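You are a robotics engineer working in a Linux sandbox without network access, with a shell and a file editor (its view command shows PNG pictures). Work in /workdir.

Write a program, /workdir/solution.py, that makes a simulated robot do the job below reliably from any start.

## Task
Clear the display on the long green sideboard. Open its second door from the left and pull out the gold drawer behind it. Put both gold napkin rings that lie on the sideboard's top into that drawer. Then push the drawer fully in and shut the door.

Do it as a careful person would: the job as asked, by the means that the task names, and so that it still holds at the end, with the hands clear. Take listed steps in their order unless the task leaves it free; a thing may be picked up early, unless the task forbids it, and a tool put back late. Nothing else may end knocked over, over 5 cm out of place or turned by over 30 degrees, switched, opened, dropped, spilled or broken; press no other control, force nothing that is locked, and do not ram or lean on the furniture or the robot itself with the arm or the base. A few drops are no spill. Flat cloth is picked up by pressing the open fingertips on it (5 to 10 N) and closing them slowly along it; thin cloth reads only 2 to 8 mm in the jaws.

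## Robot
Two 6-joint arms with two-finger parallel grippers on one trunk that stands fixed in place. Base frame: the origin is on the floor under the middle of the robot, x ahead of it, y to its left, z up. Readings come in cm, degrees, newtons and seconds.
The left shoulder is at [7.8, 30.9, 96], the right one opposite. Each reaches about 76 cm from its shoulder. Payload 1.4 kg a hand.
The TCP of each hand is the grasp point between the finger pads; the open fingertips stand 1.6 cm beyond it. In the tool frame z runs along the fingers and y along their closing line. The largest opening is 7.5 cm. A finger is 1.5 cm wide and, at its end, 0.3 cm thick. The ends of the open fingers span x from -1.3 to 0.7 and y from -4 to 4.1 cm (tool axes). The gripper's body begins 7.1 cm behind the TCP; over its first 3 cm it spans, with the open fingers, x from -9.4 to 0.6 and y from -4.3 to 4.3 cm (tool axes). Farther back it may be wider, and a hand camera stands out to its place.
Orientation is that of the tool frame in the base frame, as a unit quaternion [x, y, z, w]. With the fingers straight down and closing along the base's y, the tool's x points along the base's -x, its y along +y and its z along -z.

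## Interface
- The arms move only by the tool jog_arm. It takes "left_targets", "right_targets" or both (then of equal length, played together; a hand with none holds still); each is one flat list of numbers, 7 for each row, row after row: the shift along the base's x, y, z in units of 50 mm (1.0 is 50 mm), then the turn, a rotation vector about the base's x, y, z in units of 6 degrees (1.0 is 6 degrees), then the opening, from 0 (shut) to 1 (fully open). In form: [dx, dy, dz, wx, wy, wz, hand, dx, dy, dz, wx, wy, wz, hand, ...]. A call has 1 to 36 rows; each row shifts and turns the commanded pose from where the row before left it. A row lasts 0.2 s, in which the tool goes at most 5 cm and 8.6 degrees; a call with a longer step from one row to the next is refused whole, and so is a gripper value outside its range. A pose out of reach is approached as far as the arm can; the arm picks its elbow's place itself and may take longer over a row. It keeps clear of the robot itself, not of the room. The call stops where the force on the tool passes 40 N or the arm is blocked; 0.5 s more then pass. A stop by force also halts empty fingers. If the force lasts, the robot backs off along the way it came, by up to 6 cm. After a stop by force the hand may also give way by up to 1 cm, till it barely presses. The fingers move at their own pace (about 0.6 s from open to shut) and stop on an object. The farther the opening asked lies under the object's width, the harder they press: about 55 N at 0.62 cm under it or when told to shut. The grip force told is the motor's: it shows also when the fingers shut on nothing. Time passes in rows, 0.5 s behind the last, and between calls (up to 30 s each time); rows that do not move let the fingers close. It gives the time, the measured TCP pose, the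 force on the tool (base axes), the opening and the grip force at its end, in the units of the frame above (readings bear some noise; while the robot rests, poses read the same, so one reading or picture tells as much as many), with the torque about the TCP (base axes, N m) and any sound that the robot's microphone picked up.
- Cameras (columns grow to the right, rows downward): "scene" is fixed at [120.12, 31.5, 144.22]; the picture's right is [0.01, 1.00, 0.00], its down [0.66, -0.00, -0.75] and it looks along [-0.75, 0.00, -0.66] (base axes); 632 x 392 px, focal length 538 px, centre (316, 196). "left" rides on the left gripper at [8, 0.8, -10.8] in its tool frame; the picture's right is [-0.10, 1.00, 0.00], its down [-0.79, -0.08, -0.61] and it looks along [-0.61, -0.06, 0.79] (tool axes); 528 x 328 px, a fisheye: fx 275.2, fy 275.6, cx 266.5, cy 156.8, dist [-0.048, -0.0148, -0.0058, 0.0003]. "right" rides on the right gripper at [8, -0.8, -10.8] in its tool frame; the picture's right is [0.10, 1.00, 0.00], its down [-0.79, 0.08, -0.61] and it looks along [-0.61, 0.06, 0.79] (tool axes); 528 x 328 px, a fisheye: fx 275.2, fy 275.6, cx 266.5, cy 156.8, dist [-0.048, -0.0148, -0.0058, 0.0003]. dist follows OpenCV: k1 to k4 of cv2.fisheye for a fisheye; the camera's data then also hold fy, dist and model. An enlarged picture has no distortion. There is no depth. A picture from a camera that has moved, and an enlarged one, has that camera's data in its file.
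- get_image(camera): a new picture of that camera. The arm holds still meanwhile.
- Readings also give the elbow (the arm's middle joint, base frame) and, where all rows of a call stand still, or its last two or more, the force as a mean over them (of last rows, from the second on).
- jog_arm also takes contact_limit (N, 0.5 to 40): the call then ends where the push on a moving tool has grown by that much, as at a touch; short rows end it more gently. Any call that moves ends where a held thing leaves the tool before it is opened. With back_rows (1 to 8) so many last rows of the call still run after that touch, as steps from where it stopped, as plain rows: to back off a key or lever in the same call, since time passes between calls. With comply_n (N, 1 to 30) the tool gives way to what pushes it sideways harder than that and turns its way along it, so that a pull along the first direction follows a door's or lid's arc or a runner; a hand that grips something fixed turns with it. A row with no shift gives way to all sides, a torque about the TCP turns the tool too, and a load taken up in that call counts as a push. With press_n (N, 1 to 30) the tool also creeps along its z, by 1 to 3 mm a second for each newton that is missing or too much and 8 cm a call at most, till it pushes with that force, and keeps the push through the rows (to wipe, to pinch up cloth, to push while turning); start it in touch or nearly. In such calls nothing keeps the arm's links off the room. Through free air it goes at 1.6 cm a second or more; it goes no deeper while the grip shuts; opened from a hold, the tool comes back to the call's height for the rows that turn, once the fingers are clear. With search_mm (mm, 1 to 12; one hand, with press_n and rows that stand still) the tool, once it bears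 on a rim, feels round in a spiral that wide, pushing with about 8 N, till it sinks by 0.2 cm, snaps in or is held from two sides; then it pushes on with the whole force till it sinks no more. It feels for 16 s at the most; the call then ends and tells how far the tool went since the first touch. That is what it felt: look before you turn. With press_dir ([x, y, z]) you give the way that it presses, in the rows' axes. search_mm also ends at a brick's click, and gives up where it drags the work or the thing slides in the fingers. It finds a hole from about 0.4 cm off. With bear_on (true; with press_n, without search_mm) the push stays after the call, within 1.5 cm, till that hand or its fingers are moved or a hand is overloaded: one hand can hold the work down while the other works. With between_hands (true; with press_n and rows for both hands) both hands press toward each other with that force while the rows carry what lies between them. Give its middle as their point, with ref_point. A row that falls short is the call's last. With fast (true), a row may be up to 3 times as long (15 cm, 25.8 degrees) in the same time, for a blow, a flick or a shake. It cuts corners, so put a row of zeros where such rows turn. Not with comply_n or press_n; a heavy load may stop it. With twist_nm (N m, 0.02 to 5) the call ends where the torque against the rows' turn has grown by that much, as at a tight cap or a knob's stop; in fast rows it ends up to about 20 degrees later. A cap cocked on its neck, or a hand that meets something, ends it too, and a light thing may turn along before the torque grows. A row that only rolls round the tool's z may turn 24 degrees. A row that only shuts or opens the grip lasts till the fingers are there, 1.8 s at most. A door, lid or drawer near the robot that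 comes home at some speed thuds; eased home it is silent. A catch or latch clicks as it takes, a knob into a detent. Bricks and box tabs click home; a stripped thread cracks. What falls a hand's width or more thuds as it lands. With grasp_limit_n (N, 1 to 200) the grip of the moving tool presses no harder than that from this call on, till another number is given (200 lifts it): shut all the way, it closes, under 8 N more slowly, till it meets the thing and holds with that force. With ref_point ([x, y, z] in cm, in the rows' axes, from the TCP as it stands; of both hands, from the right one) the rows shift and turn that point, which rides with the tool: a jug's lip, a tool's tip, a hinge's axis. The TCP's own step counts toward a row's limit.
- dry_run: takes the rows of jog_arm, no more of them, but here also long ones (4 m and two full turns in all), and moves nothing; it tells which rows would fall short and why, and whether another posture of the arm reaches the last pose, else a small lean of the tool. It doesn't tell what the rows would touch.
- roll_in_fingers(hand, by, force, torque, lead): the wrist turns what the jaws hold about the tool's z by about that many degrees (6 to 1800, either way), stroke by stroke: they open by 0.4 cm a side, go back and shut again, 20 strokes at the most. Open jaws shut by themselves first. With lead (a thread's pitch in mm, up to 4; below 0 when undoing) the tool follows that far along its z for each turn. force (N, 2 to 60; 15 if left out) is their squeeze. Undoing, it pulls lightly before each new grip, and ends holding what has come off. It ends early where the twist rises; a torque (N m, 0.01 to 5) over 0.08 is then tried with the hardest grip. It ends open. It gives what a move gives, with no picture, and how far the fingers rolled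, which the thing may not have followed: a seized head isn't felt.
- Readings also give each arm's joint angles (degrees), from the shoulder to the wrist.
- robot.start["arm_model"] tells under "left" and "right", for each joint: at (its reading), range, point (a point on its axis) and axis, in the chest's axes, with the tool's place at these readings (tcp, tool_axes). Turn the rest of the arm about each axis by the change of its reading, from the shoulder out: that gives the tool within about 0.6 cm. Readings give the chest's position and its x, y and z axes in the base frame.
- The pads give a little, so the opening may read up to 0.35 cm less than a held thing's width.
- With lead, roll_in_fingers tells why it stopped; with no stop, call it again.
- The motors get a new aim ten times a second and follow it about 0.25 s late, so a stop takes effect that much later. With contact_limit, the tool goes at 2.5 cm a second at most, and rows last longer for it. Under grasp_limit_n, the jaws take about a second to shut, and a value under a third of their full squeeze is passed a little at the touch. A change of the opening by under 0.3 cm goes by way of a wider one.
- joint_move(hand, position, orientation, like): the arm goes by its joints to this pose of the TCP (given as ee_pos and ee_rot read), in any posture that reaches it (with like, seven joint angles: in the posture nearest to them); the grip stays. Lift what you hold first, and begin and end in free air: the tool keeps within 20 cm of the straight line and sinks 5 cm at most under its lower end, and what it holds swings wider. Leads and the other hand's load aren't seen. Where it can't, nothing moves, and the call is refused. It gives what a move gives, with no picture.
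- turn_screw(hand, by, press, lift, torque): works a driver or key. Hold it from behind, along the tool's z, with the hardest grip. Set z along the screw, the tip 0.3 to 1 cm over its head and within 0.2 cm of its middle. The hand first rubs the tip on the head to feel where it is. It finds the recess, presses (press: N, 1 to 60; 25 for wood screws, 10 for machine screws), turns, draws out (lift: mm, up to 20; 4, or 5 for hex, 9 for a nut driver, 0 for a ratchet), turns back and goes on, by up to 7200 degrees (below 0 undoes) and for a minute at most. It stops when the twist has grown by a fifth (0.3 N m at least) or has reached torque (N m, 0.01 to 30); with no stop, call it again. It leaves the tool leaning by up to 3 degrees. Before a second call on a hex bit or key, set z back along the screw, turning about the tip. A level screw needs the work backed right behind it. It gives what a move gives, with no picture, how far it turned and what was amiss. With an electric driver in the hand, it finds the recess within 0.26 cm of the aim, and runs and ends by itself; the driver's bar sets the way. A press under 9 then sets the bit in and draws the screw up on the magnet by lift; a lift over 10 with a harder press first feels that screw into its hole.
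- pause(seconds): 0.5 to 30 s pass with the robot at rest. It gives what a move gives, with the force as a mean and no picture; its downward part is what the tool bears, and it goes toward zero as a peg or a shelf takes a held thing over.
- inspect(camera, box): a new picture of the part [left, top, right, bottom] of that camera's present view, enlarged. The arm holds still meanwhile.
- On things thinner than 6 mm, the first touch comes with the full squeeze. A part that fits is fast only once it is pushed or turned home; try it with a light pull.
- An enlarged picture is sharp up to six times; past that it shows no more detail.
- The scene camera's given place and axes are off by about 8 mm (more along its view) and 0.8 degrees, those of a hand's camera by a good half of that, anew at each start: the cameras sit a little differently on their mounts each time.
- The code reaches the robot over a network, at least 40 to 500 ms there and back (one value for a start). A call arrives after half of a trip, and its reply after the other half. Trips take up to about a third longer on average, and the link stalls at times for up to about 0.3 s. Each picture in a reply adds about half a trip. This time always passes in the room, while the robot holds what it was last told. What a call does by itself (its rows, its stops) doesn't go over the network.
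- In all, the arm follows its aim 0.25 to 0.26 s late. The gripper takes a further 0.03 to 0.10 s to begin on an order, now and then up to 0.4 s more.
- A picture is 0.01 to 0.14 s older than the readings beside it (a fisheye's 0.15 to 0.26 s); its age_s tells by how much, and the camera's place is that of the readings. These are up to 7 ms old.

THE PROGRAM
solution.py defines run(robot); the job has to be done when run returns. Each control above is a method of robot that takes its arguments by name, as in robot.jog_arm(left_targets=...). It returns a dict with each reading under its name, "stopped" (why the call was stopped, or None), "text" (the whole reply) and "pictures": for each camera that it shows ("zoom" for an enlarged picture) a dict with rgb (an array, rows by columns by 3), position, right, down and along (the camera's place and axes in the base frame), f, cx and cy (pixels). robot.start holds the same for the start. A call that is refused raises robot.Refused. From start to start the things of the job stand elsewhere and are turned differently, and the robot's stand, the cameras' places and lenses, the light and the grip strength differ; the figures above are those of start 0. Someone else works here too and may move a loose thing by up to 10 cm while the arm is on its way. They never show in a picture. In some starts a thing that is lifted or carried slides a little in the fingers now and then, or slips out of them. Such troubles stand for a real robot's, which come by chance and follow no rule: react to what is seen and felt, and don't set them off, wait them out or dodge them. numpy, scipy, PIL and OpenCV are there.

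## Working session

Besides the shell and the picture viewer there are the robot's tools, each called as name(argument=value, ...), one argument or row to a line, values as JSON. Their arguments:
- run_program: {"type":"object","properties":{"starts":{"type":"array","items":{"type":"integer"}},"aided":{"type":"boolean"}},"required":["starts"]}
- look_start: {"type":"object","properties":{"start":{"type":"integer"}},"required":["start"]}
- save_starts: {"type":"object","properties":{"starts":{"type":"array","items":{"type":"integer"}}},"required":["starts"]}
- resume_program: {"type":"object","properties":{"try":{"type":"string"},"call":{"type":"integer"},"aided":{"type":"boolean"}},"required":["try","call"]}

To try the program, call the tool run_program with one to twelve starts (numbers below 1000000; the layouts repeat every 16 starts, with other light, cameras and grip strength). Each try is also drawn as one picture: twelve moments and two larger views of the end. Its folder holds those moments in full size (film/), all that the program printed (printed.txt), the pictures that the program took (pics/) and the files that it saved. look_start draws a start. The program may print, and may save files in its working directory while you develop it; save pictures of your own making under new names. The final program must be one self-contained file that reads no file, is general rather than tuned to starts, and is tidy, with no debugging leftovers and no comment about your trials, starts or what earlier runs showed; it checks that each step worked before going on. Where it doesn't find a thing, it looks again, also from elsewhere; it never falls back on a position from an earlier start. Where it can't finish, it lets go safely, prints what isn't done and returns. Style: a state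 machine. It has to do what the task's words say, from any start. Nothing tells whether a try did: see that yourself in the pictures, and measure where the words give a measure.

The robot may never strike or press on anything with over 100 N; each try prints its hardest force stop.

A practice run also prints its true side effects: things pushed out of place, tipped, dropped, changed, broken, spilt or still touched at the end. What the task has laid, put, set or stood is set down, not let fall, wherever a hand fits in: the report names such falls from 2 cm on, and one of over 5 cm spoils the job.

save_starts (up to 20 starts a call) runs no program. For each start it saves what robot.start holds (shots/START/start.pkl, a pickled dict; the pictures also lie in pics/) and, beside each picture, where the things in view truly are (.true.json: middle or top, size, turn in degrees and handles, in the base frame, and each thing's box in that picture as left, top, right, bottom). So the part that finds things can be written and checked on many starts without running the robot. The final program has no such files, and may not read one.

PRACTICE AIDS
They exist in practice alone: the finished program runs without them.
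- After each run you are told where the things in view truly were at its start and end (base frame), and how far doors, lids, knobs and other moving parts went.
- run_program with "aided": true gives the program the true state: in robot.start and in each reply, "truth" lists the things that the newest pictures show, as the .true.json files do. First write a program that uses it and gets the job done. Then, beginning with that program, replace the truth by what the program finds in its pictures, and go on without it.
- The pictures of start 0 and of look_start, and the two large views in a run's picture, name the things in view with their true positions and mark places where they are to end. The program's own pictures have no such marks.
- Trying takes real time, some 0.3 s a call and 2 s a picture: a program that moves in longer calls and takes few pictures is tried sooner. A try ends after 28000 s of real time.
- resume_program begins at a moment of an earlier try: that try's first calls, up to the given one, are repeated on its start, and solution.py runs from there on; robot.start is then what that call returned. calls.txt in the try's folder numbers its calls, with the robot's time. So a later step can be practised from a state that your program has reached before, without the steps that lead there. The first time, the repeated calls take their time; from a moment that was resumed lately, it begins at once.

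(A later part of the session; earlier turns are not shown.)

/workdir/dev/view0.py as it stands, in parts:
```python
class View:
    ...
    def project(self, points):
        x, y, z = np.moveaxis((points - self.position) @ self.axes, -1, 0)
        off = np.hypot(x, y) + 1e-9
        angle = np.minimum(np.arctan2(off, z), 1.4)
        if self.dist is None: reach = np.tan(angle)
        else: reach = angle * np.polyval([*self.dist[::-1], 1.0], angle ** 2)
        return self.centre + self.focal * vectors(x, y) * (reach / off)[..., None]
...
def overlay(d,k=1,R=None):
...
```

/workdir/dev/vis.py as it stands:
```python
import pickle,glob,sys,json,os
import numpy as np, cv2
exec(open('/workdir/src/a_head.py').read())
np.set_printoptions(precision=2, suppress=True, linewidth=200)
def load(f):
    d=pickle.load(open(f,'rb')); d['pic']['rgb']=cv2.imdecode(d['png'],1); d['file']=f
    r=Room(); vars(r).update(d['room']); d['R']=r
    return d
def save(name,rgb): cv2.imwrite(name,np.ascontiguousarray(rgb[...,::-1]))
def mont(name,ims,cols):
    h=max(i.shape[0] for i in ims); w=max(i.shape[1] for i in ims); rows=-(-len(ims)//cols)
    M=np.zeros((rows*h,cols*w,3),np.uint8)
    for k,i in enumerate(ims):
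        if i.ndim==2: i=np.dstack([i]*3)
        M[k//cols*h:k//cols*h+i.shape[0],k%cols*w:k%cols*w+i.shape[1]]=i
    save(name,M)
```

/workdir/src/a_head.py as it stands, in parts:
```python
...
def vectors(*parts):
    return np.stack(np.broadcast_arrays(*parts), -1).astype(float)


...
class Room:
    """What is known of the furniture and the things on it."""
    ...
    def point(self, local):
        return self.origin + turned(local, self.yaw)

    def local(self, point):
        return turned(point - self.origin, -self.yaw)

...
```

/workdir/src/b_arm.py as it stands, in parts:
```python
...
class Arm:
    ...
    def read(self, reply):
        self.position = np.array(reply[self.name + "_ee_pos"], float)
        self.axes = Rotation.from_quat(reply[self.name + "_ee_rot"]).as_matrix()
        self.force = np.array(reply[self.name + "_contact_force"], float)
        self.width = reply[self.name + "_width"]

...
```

View /workdir/v/a.png

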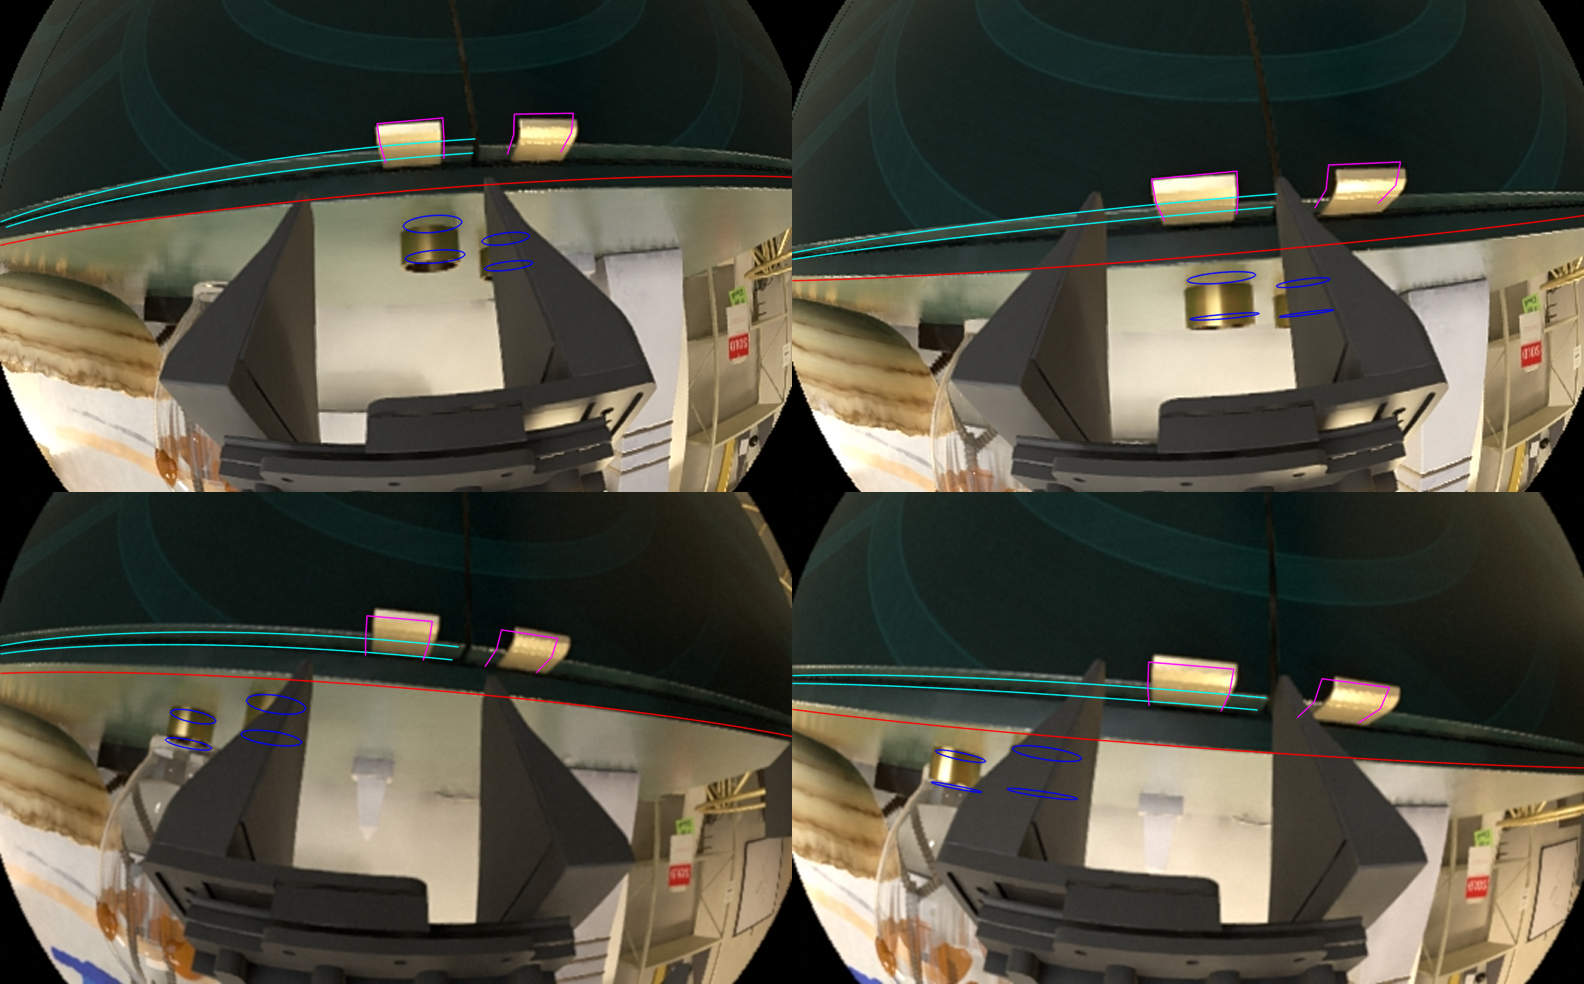

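```bash
cd /workdir && python3 - <<'EOF'
exec(open('/workdir/dev/vis.py').read()); exec(open('/workdir/dev/view0.py').read())
fs=[f'/workdir/runs/007_start0/v0{k}_measure_knob.pkl' for k in (35,39+1)]+[f'/workdir/runs/007_start3/v0{k}_measure_knob.pkl' for k in (35,40)]
ims=[overlay(load(f),1) for f in fs]
fs=[f'/workdir/runs/007_start0/v0{k}_measure_knob.pkl' for k in (36,41)]+[f'/workdir/runs/007_start3/v0{k}_measure_knob.pkl' for k in (36,41)]
z=[overlay(load(f),1)[100:428] for f in fs]
mont('/workdir/v/a.png',[ims[0],ims[1],z[1],ims[2],ims[3],z[3]],3)
fs=[f'/workdir/runs/007_start0/v0{k}_measure_ring.pkl' for k in (54,58,79)]+[f'/workdir/runs/007_start3/v0{k}_measure_ring.pkl' for k in (55,59,69)]
mont('/workdir/v/b.png',[overlay(load(f),1) for f in fs],3)
EOF
```

```text
(no output)
```

View /workdir/v/a.png

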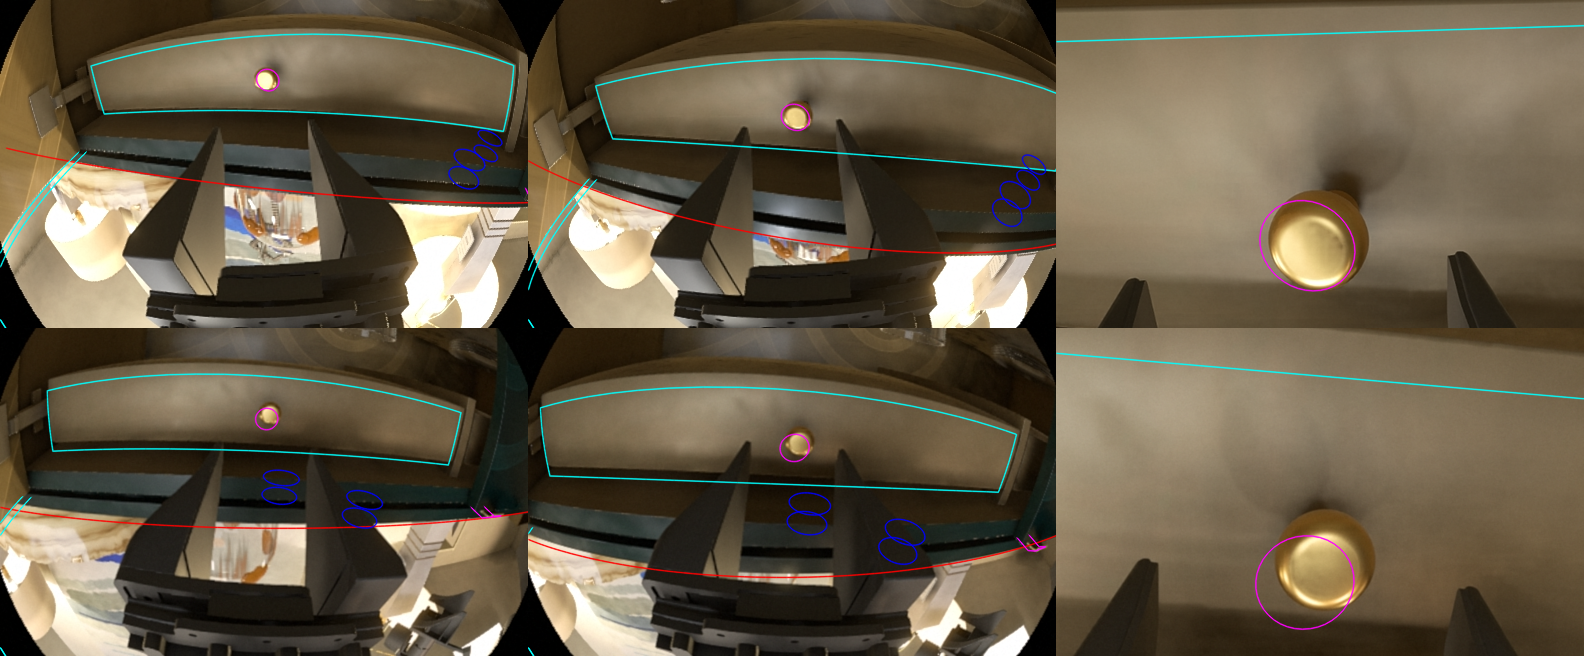

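View /workdir/v/b.png

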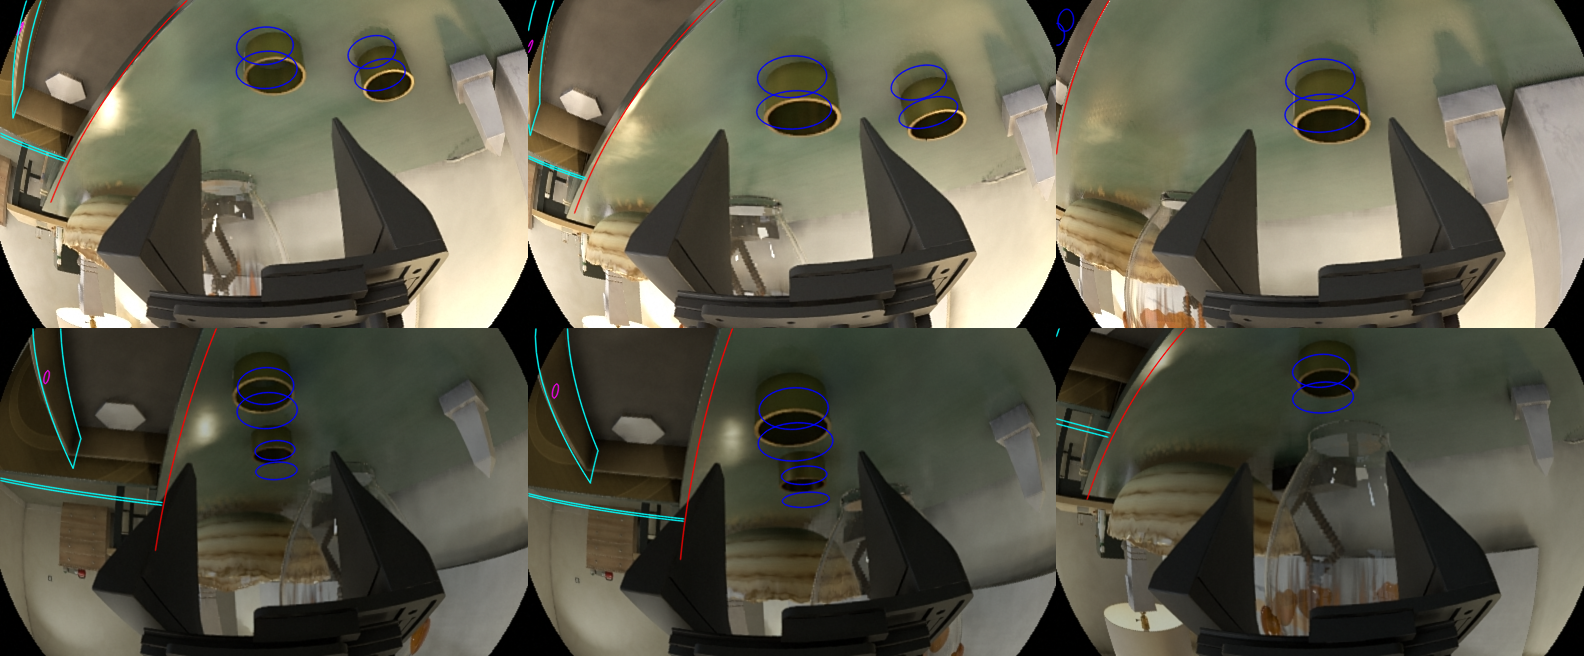

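```bash
cd /workdir && python3 - <<'EOF'
exec(open('/workdir/dev/vis.py').read()); exec(open('/workdir/dev/view0.py').read())
fs=[f'/workdir/runs/007_start0/v{k:03d}_measure_door.pkl' for k in (20,31,139)]+[f'/workdir/runs/007_start3/v{k:03d}_measure_door.pkl' for k in (20,31,109)]
fs+=[f'/workdir/runs/007_start0/v{k:03d}_measure_door.pkl' for k in (32,)]+[f'/workdir/runs/007_start3/v{k:03d}_measure_door.pkl' for k in (32,)]+['/workdir/runs/007_start3/v089_survey_top.pkl']
mont('/workdir/v/a.png',[cv2.resize(load(f)['pic']['rgb'],(528,328),interpolation=cv2.INTER_AREA) for f in fs],3)
EOF
```

```text
(no output)
```

View /workdir/v/a.png

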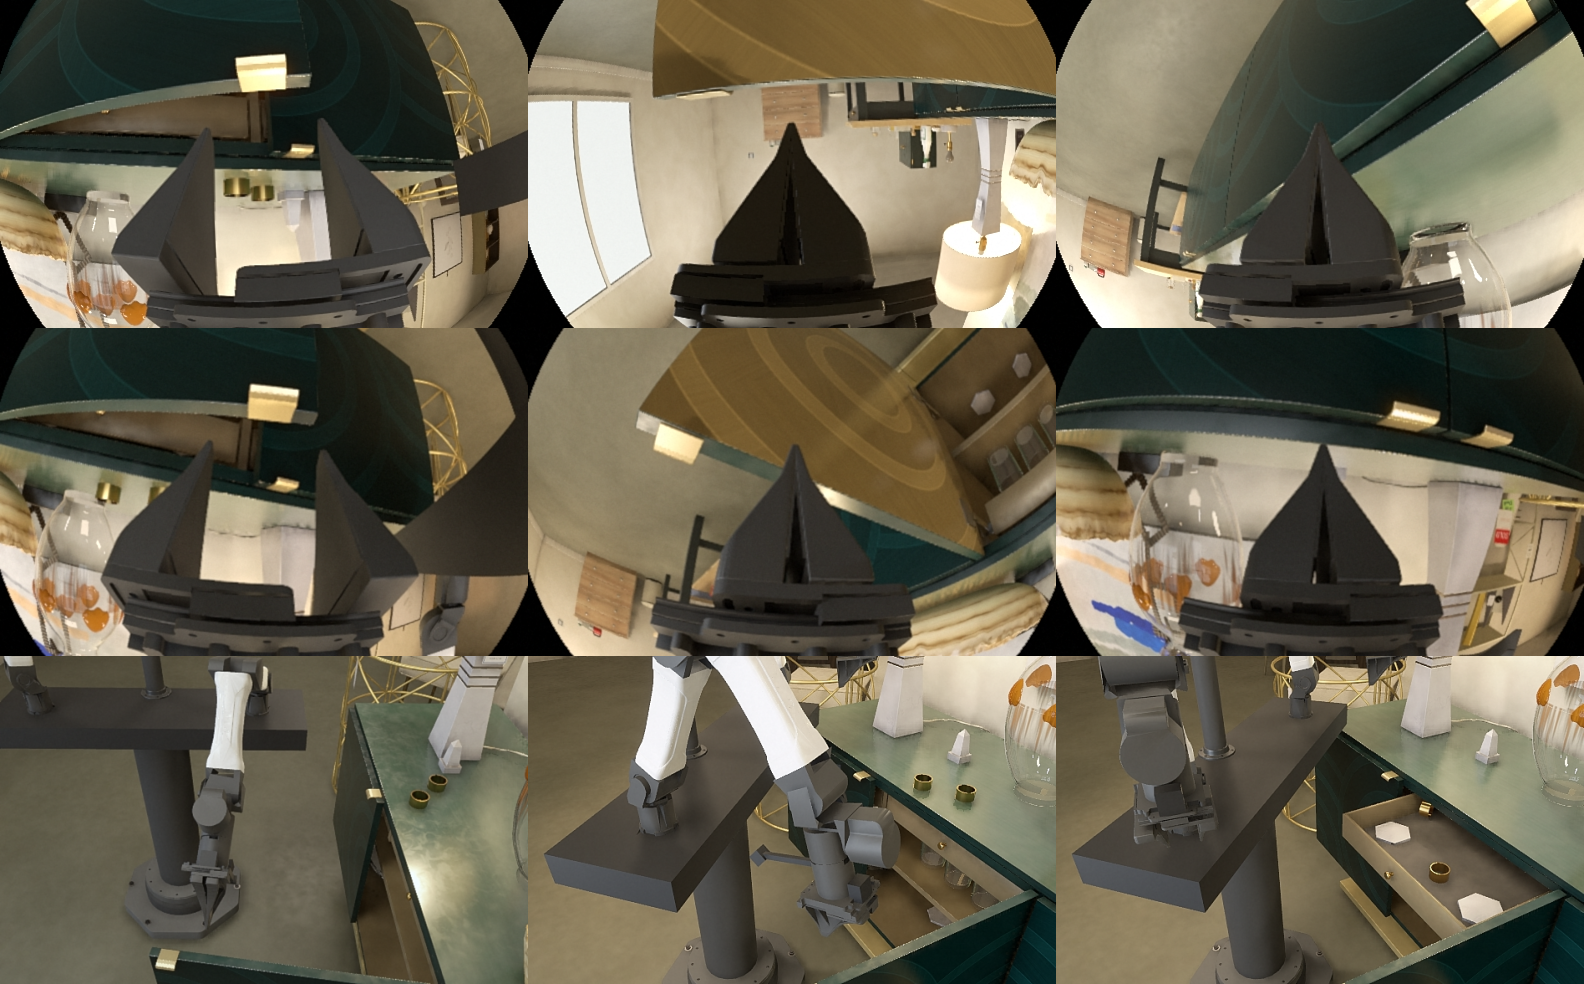

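```bash
cd /workdir && python3 - <<'EOF'
exec(open('/workdir/dev/vis.py').read()); exec(open('/workdir/dev/view0.py').read())
fs=['007_start0/v058_measure_ring','007_start3/v055_measure_ring','007_start3/v086_survey_drawer','007_start0/v105_survey_drawer','007_start3/v089_survey_top','007_start0/v004_survey_top']
ims=[]
for f in fs:
    rgb=load('/workdir/runs/'+f+'.pkl')['pic']['rgb']
    if rgb.shape[0]>330: rgb=rgb[30:358,104:]
    x=cv2.GaussianBlur(rgb.astype(np.float32),(0,0),0.8)+6
    y=np.log((x[...,0]+x[...,1])/2/x[...,2])
    ims.append((rgb,np.clip(y*255/1.1,0,255).astype(np.uint8)))
mont('/workdir/v/a.png',[ims[0][1],ims[1][1],ims[5][1],ims[2][0],ims[3][0],ims[4][0],ims[2][1],ims[3][1],ims[4][1]],3)
EOF
```

```text
(no output)
```

View /workdir/v/a.png

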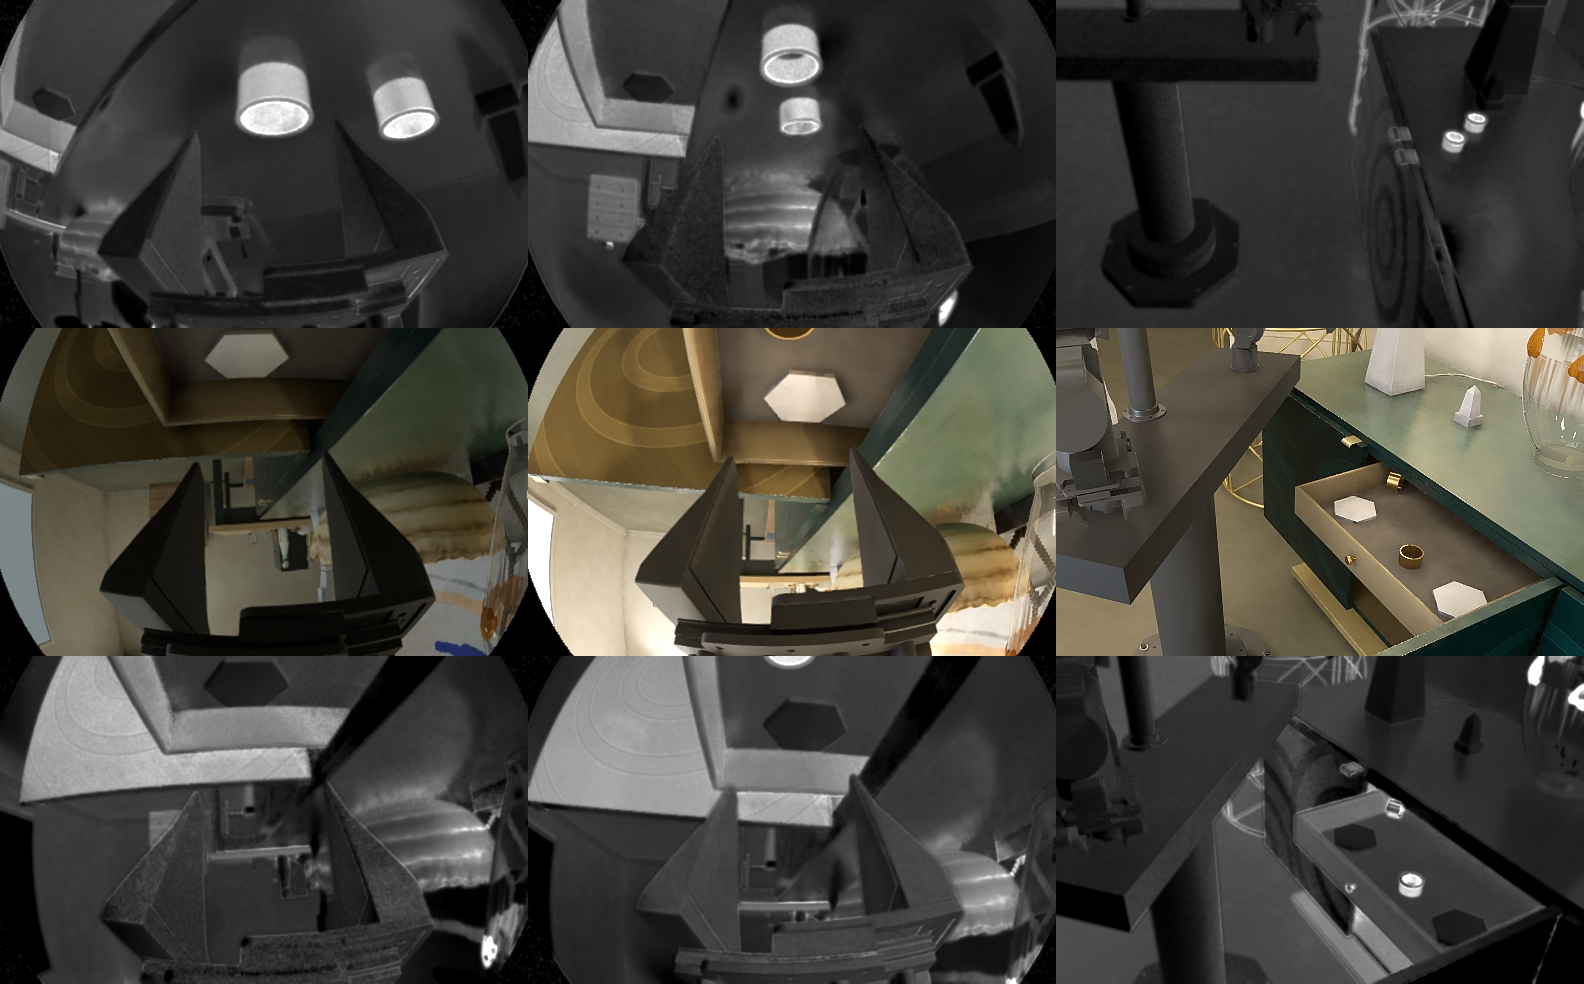

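```bash
cd /workdir && cat >> dev/vis.py <<'EOF'
def shot(k):
    st=pickle.load(open(f'/workdir/shots/{k}/start.pkl','rb')); T={}
    for c in ['scene','left','right']:
        for t in json.load(open(f'/workdir/shots/{k}/pics/000_{c}.true.json'))['things']: T[(t['name'],tuple(t['centre']))]=t
    T=list(T.values()); R=Room(); d=[t for t in T if 'second' in t['name']]
    if d:
        d=d[0]; R.origin=np.array(d['handles'][0])*[1,1,0]; R.yaw=float(np.round(np.degrees(np.arctan2(*(np.array(d['pivot'])-R.origin)[[1,0]]))/45)*45)
    return st,T,R
EOF
python3 - <<'EOF'
exec(open('/workdir/dev/vis.py').read()); exec(open('/workdir/dev/view0.py').read())
ims=[]
for k in range(16):
    st,T,R=shot(k); p=st['pictures']['scene']; ims.append(cv2.resize(p['rgb'],(395,245),interpolation=cv2.INTER_AREA))
    print(k,R.local(np.array(p['position'])).round(0),round(p['f']),View(p).project(R.point([0,1,74])).round(0))
mont('/workdir/v/a.png',ims,4)
EOF
```

```text
0 [ 85. -28. 144.] 538 [454. 176.]
1 [111. -53. 166.] 538 [404. 176.]
2 [ 83. -38. 142.] 407 [386. 153.]
3 [ 82. -64. 131.] 538 [410. 160.]
4 [ 88. -20. 142.] 538 [440. 170.]
5 [ 58. -75. 147.] 488 [369. 131.]
6 [ 87. -42. 141.] 538 [466. 150.]
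7 [ 62. -87. 128.] 538 [373. 162.]
8 [ 78. -52. 146.] 538 [442. 160.]
9 [ 56. -63. 150.] 522 [401. 119.]
10 [ 84. -69. 128.] 538 [414. 175.]
11 [ 73. -40. 156.] 529 [430. 156.]
12 [ 97. -39. 130.] 538 [461. 173.]
13 [ 46. -66. 151.] 346 [269. 148.]
14 [ 78. -45. 149.] 538 [357. 147.]
15 [ 61. -65. 148.] 538 [371. 117.]
```

View /workdir/v/a.png

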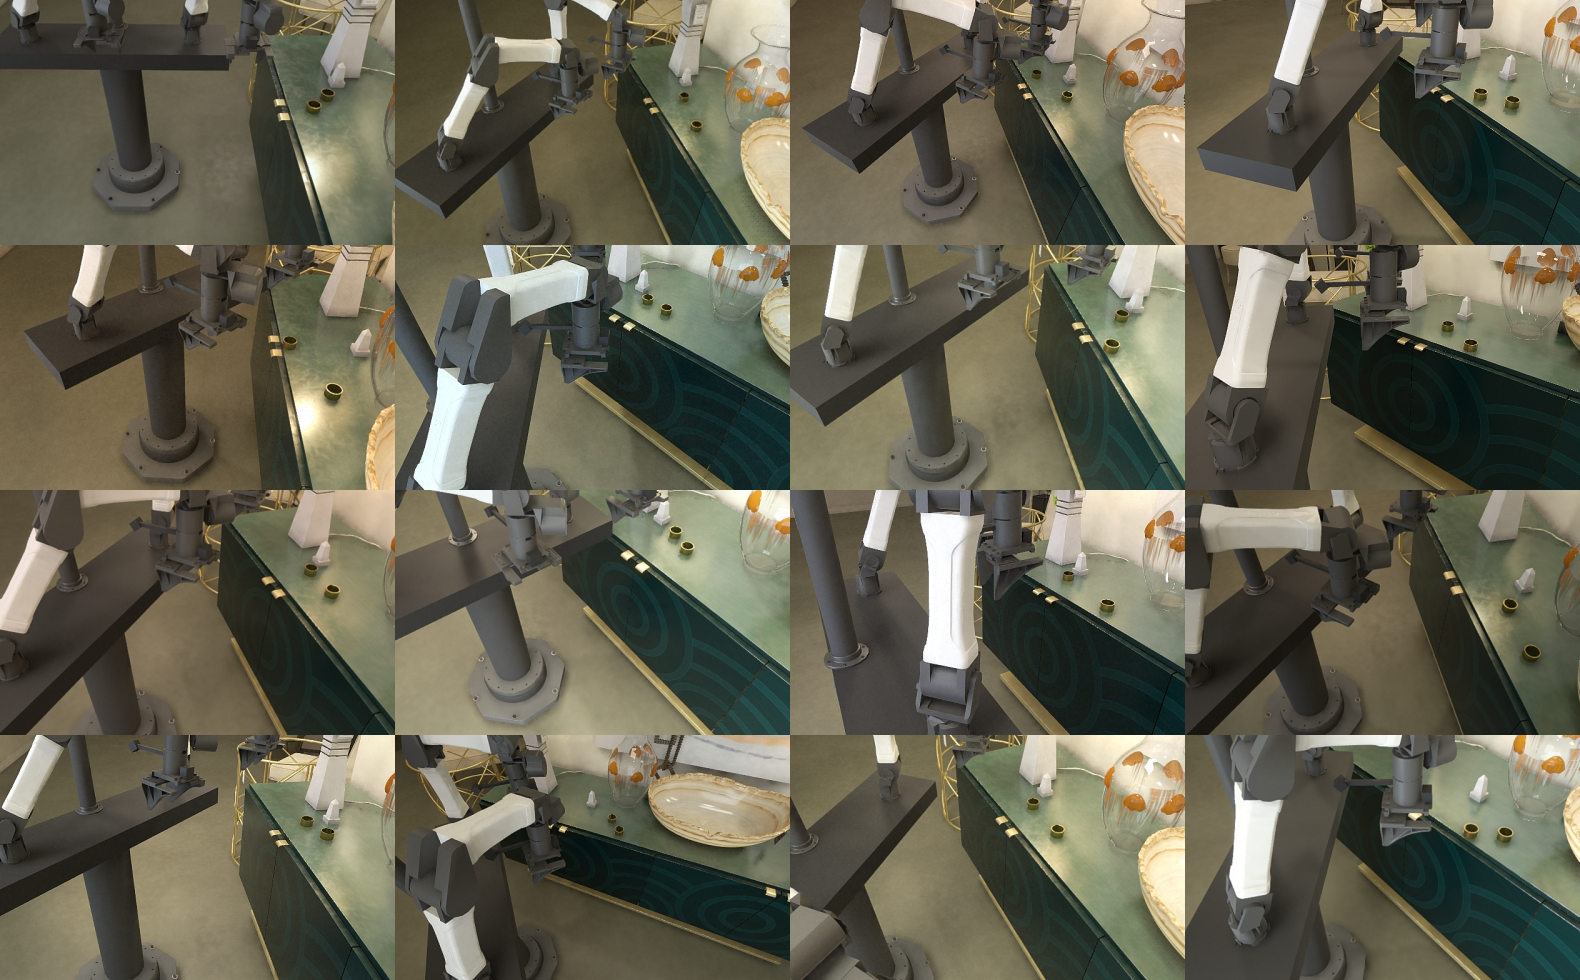

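save_starts(
  starts=[16,17,18,19,20,21,22,23,24,25,26,27,28,29,30,31,32,33,34,35],
)

```text
shots/16: start.pkl, pics/000_scene.true.json, pics/000_right.true.json, pics/000_left.true.json
shots/17: start.pkl, pics/000_scene.true.json, pics/000_right.true.json, pics/000_left.true.json
shots/18: start.pkl, pics/000_scene.true.json, pics/000_right.true.json, pics/000_left.true.json
shots/19: start.pkl, pics/000_scene.true.json, pics/000_right.true.json, pics/000_left.true.json
shots/20: start.pkl, pics/000_scene.true.json, pics/000_right.true.json, pics/000_left.true.json
shots/21: start.pkl, pics/000_scene.true.json, pics/000_right.true.json, pics/000_left.true.json
shots/22: start.pkl, pics/000_scene.true.json, pics/000_right.true.json, pics/000_left.true.json
shots/23: start.pkl, pics/000_scene.true.json, pics/000_right.true.json, pics/000_left.true.json
shots/24: start.pkl, pics/000_scene.true.json, pics/000_right.true.json, pics/000_left.true.json
shots/25: start.pkl, pics/000_scene.true.json, pics/000_right.true.json, pics/000_left.true.json
shots/26: start.pkl, pics/000_scene.true.json, pics/000_right.true.json, pics/000_left.true.json
shots/27: start.pkl, pics/000_scene.true.json, pics/000_right.true.json, pics/000_left.true.json
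shots/28: start.pkl, pics/000_scene.true.json, pics/000_right.true.json, pics/000_left.true.json
shots/29: start.pkl, pics/000_scene.true.json, pics/000_right.true.json, pics/000_left.true.json
shots/30: start.pkl, pics/000_scene.true.json, pics/000_right.true.json, pics/000_left.true.json
shots/31: start.pkl, pics/000_scene.true.json, pics/000_right.true.json, pics/000_left.true.json
shots/32: start.pkl, pics/000_scene.true.json, pics/000_right.true.json, pics/000_left.true.json
shots/33: start.pkl, pics/000_scene.true.json, pics/000_right.true.json, pics/000_left.true.json
shots/34: start.pkl, pics/000_scene.true.json, pics/000_right.true.json, pics/000_left.true.json
shots/35: start.pkl, pics/000_scene.true.json, pics/000_right.true.json, pics/000_left.true.json
```

save_starts(
  starts=[36,37,38,39,40,41,42,43,44,45,46,47,48,49,50,51,52,53,54,55],
)

```text
shots/36: start.pkl, pics/000_scene.true.json, pics/000_right.true.json, pics/000_left.true.json
shots/37: start.pkl, pics/000_scene.true.json, pics/000_right.true.json, pics/000_left.true.json
shots/38: start.pkl, pics/000_scene.true.json, pics/000_right.true.json, pics/000_left.true.json
shots/39: start.pkl, pics/000_scene.true.json, pics/000_right.true.json, pics/000_left.true.json
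shots/40: start.pkl, pics/000_scene.true.json, pics/000_right.true.json, pics/000_left.true.json
shots/41: start.pkl, pics/000_scene.true.json, pics/000_right.true.json, pics/000_left.true.json
shots/42: start.pkl, pics/000_scene.true.json, pics/000_right.true.json, pics/000_left.true.json
shots/43: start.pkl, pics/000_scene.true.json, pics/000_right.true.json, pics/000_left.true.json
shots/44: start.pkl, pics/000_scene.true.json, pics/000_right.true.json, pics/000_left.true.json
shots/45: start.pkl, pics/000_scene.true.json, pics/000_right.true.json, pics/000_left.true.json
shots/46: start.pkl, pics/000_scene.true.json, pics/000_right.true.json, pics/000_left.true.json
shots/47: start.pkl, pics/000_scene.true.json, pics/000_right.true.json, pics/000_left.true.json
shots/48: start.pkl, pics/000_scene.true.json, pics/000_right.true.json, pics/000_left.true.json
shots/49: start.pkl, pics/000_scene.true.json, pics/000_right.true.json, pics/000_left.true.json
shots/50: start.pkl, pics/000_scene.true.json, pics/000_right.true.json, pics/000_left.true.json
shots/51: start.pkl, pics/000_scene.true.json, pics/000_right.true.json, pics/000_left.true.json
shots/52: start.pkl, pics/000_scene.true.json, pics/000_right.true.json, pics/000_left.true.json
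shots/53: start.pkl, pics/000_scene.true.json, pics/000_right.true.json, pics/000_left.true.json
shots/54: start.pkl, pics/000_scene.true.json, pics/000_right.true.json, pics/000_left.true.json
shots/55: start.pkl, pics/000_scene.true.json, pics/000_right.true.json, pics/000_left.true.json
```

```bash
cd /workdir && python3 - <<'EOF'
exec(open('/workdir/dev/vis.py').read()); exec(open('/workdir/dev/view0.py').read())
for k in (0,16,32,48,4,20,36,52,10,26,42,13,29,45):
    st,T,R=shot(k); p=st['pictures']['scene']
    if R.origin is None: print(k,'no door'); continue
    print(k,R.origin[:2],R.yaw,R.local(np.array(p['position'])).round(0),round(p['f']),p['rgb'].shape[:2],[(t['name'][-5:],R.local(np.array(t['centre']))[:2].round(0).tolist()) for t in T if 'ring' in t['name'] or 'obel' in t['name']], st['pictures']['left']['f'])
ims=[]
for k in range(0,56,2):
    st,T,R=shot(k); 
    if R.origin is None: continue
    p=st['pictures']['scene']; V=View(p)
    u,n=np.meshgrid(np.arange(-25,45,.33),np.arange(35,-15,-.33)); q=V.project(R.point(vectors(u,n,74.0))).astype(np.float32)
    x=cv2.remap(p['rgb'],q,None,cv2.INTER_LINEAR); ims.append(x)
mont('/workdir/v/a.png',ims,7)
EOF
```

```text
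0 [35.2 59.3] 0.0 [ 85. -28. 144.] 538 (392, 632) [(' ring', [-1.0, 10.0]), (' ring', [-7.0, 17.0]), ('elisk', [-16.0, 23.0])] 275.2
16 [35.2 59.3] 0.0 [ 26. -88. 141.] 494 (392, 632) [(' ring', [-1.0, 10.0]), (' ring', [-7.0, 17.0]), ('elisk', [-16.0, 23.0])] 275.2
32 [35.2 59.3] 0.0 [ 26. -73. 158.] 417 (392, 632) [(' ring', [-1.0, 10.0]), (' ring', [-7.0, 17.0]), ('elisk', [-16.0, 23.0])] 275.2
48 [35.2 59.3] 0.0 [ 40. -96. 126.] 538 (392, 632) [(' ring', [-1.0, 10.0]), (' ring', [-7.0, 17.0])] 275.2
4 [38.6 17. ] -45.0 [ 88. -20. 142.] 538 (392, 632) [(' ring', [21.0, 14.0]), (' ring', [-1.0, 5.0]), ('elisk', [1.0, 27.0])] 275.2
20 [38.6 17. ] -45.0 [106. -57. 165.] 538 (392, 632) [(' ring', [21.0, 14.0]), (' ring', [-1.0, 5.0]), ('elisk', [1.0, 27.0])] 275.2
36 [38.6 17. ] -45.0 [ 86. -61. 128.] 538 (392, 632) [(' ring', [21.0, 14.0]), (' ring', [-1.0, 5.0]), ('elisk', [1.0, 27.0])] 275.2
52 [38.6 17. ] -45.0 [ 87. -48. 133.] 538 (392, 632) [(' ring', [21.0, 14.0]), (' ring', [-1.0, 5.0]), ('elisk', [1.0, 27.0])] 275.2
10 [64.3 19.7] -90.0 [ 84. -69. 128.] 538 (392, 632) [(' ring', [18.0, 9.0]), (' ring', [-7.0, 15.0])] 275.2
26 [64.3 19.7] -90.0 [-40. -45. 143.] 538 (392, 632) [(' ring', [18.0, 9.0]), (' ring', [-7.0, 15.0])] 275.2
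42 [64.3 19.7] -90.0 [100. -50. 183.] 538 (392, 632) [(' ring', [18.0, 9.0]), (' ring', [-7.0, 15.0])] 275.2
13 [45.6 31.2] -45.0 [ 46. -66. 151.] 346 (392, 632) [(' ring', [22.0, 14.0]), (' ring', [28.0, 7.0])] 275.2
29 [45.6 31.1] -45.0 [ 58. -56. 153.] 346 (392, 632) [(' ring', [22.0, 15.0]), (' ring', [28.0, 8.0]), ('elisk', [7.0, 23.0])] 275.2
45 [45.6 31.2] -45.0 [  78. -107.  142.] 538 (392, 632) [(' ring', [22.0, 14.0]), (' ring', [28.0, 7.0])] 275.2
```

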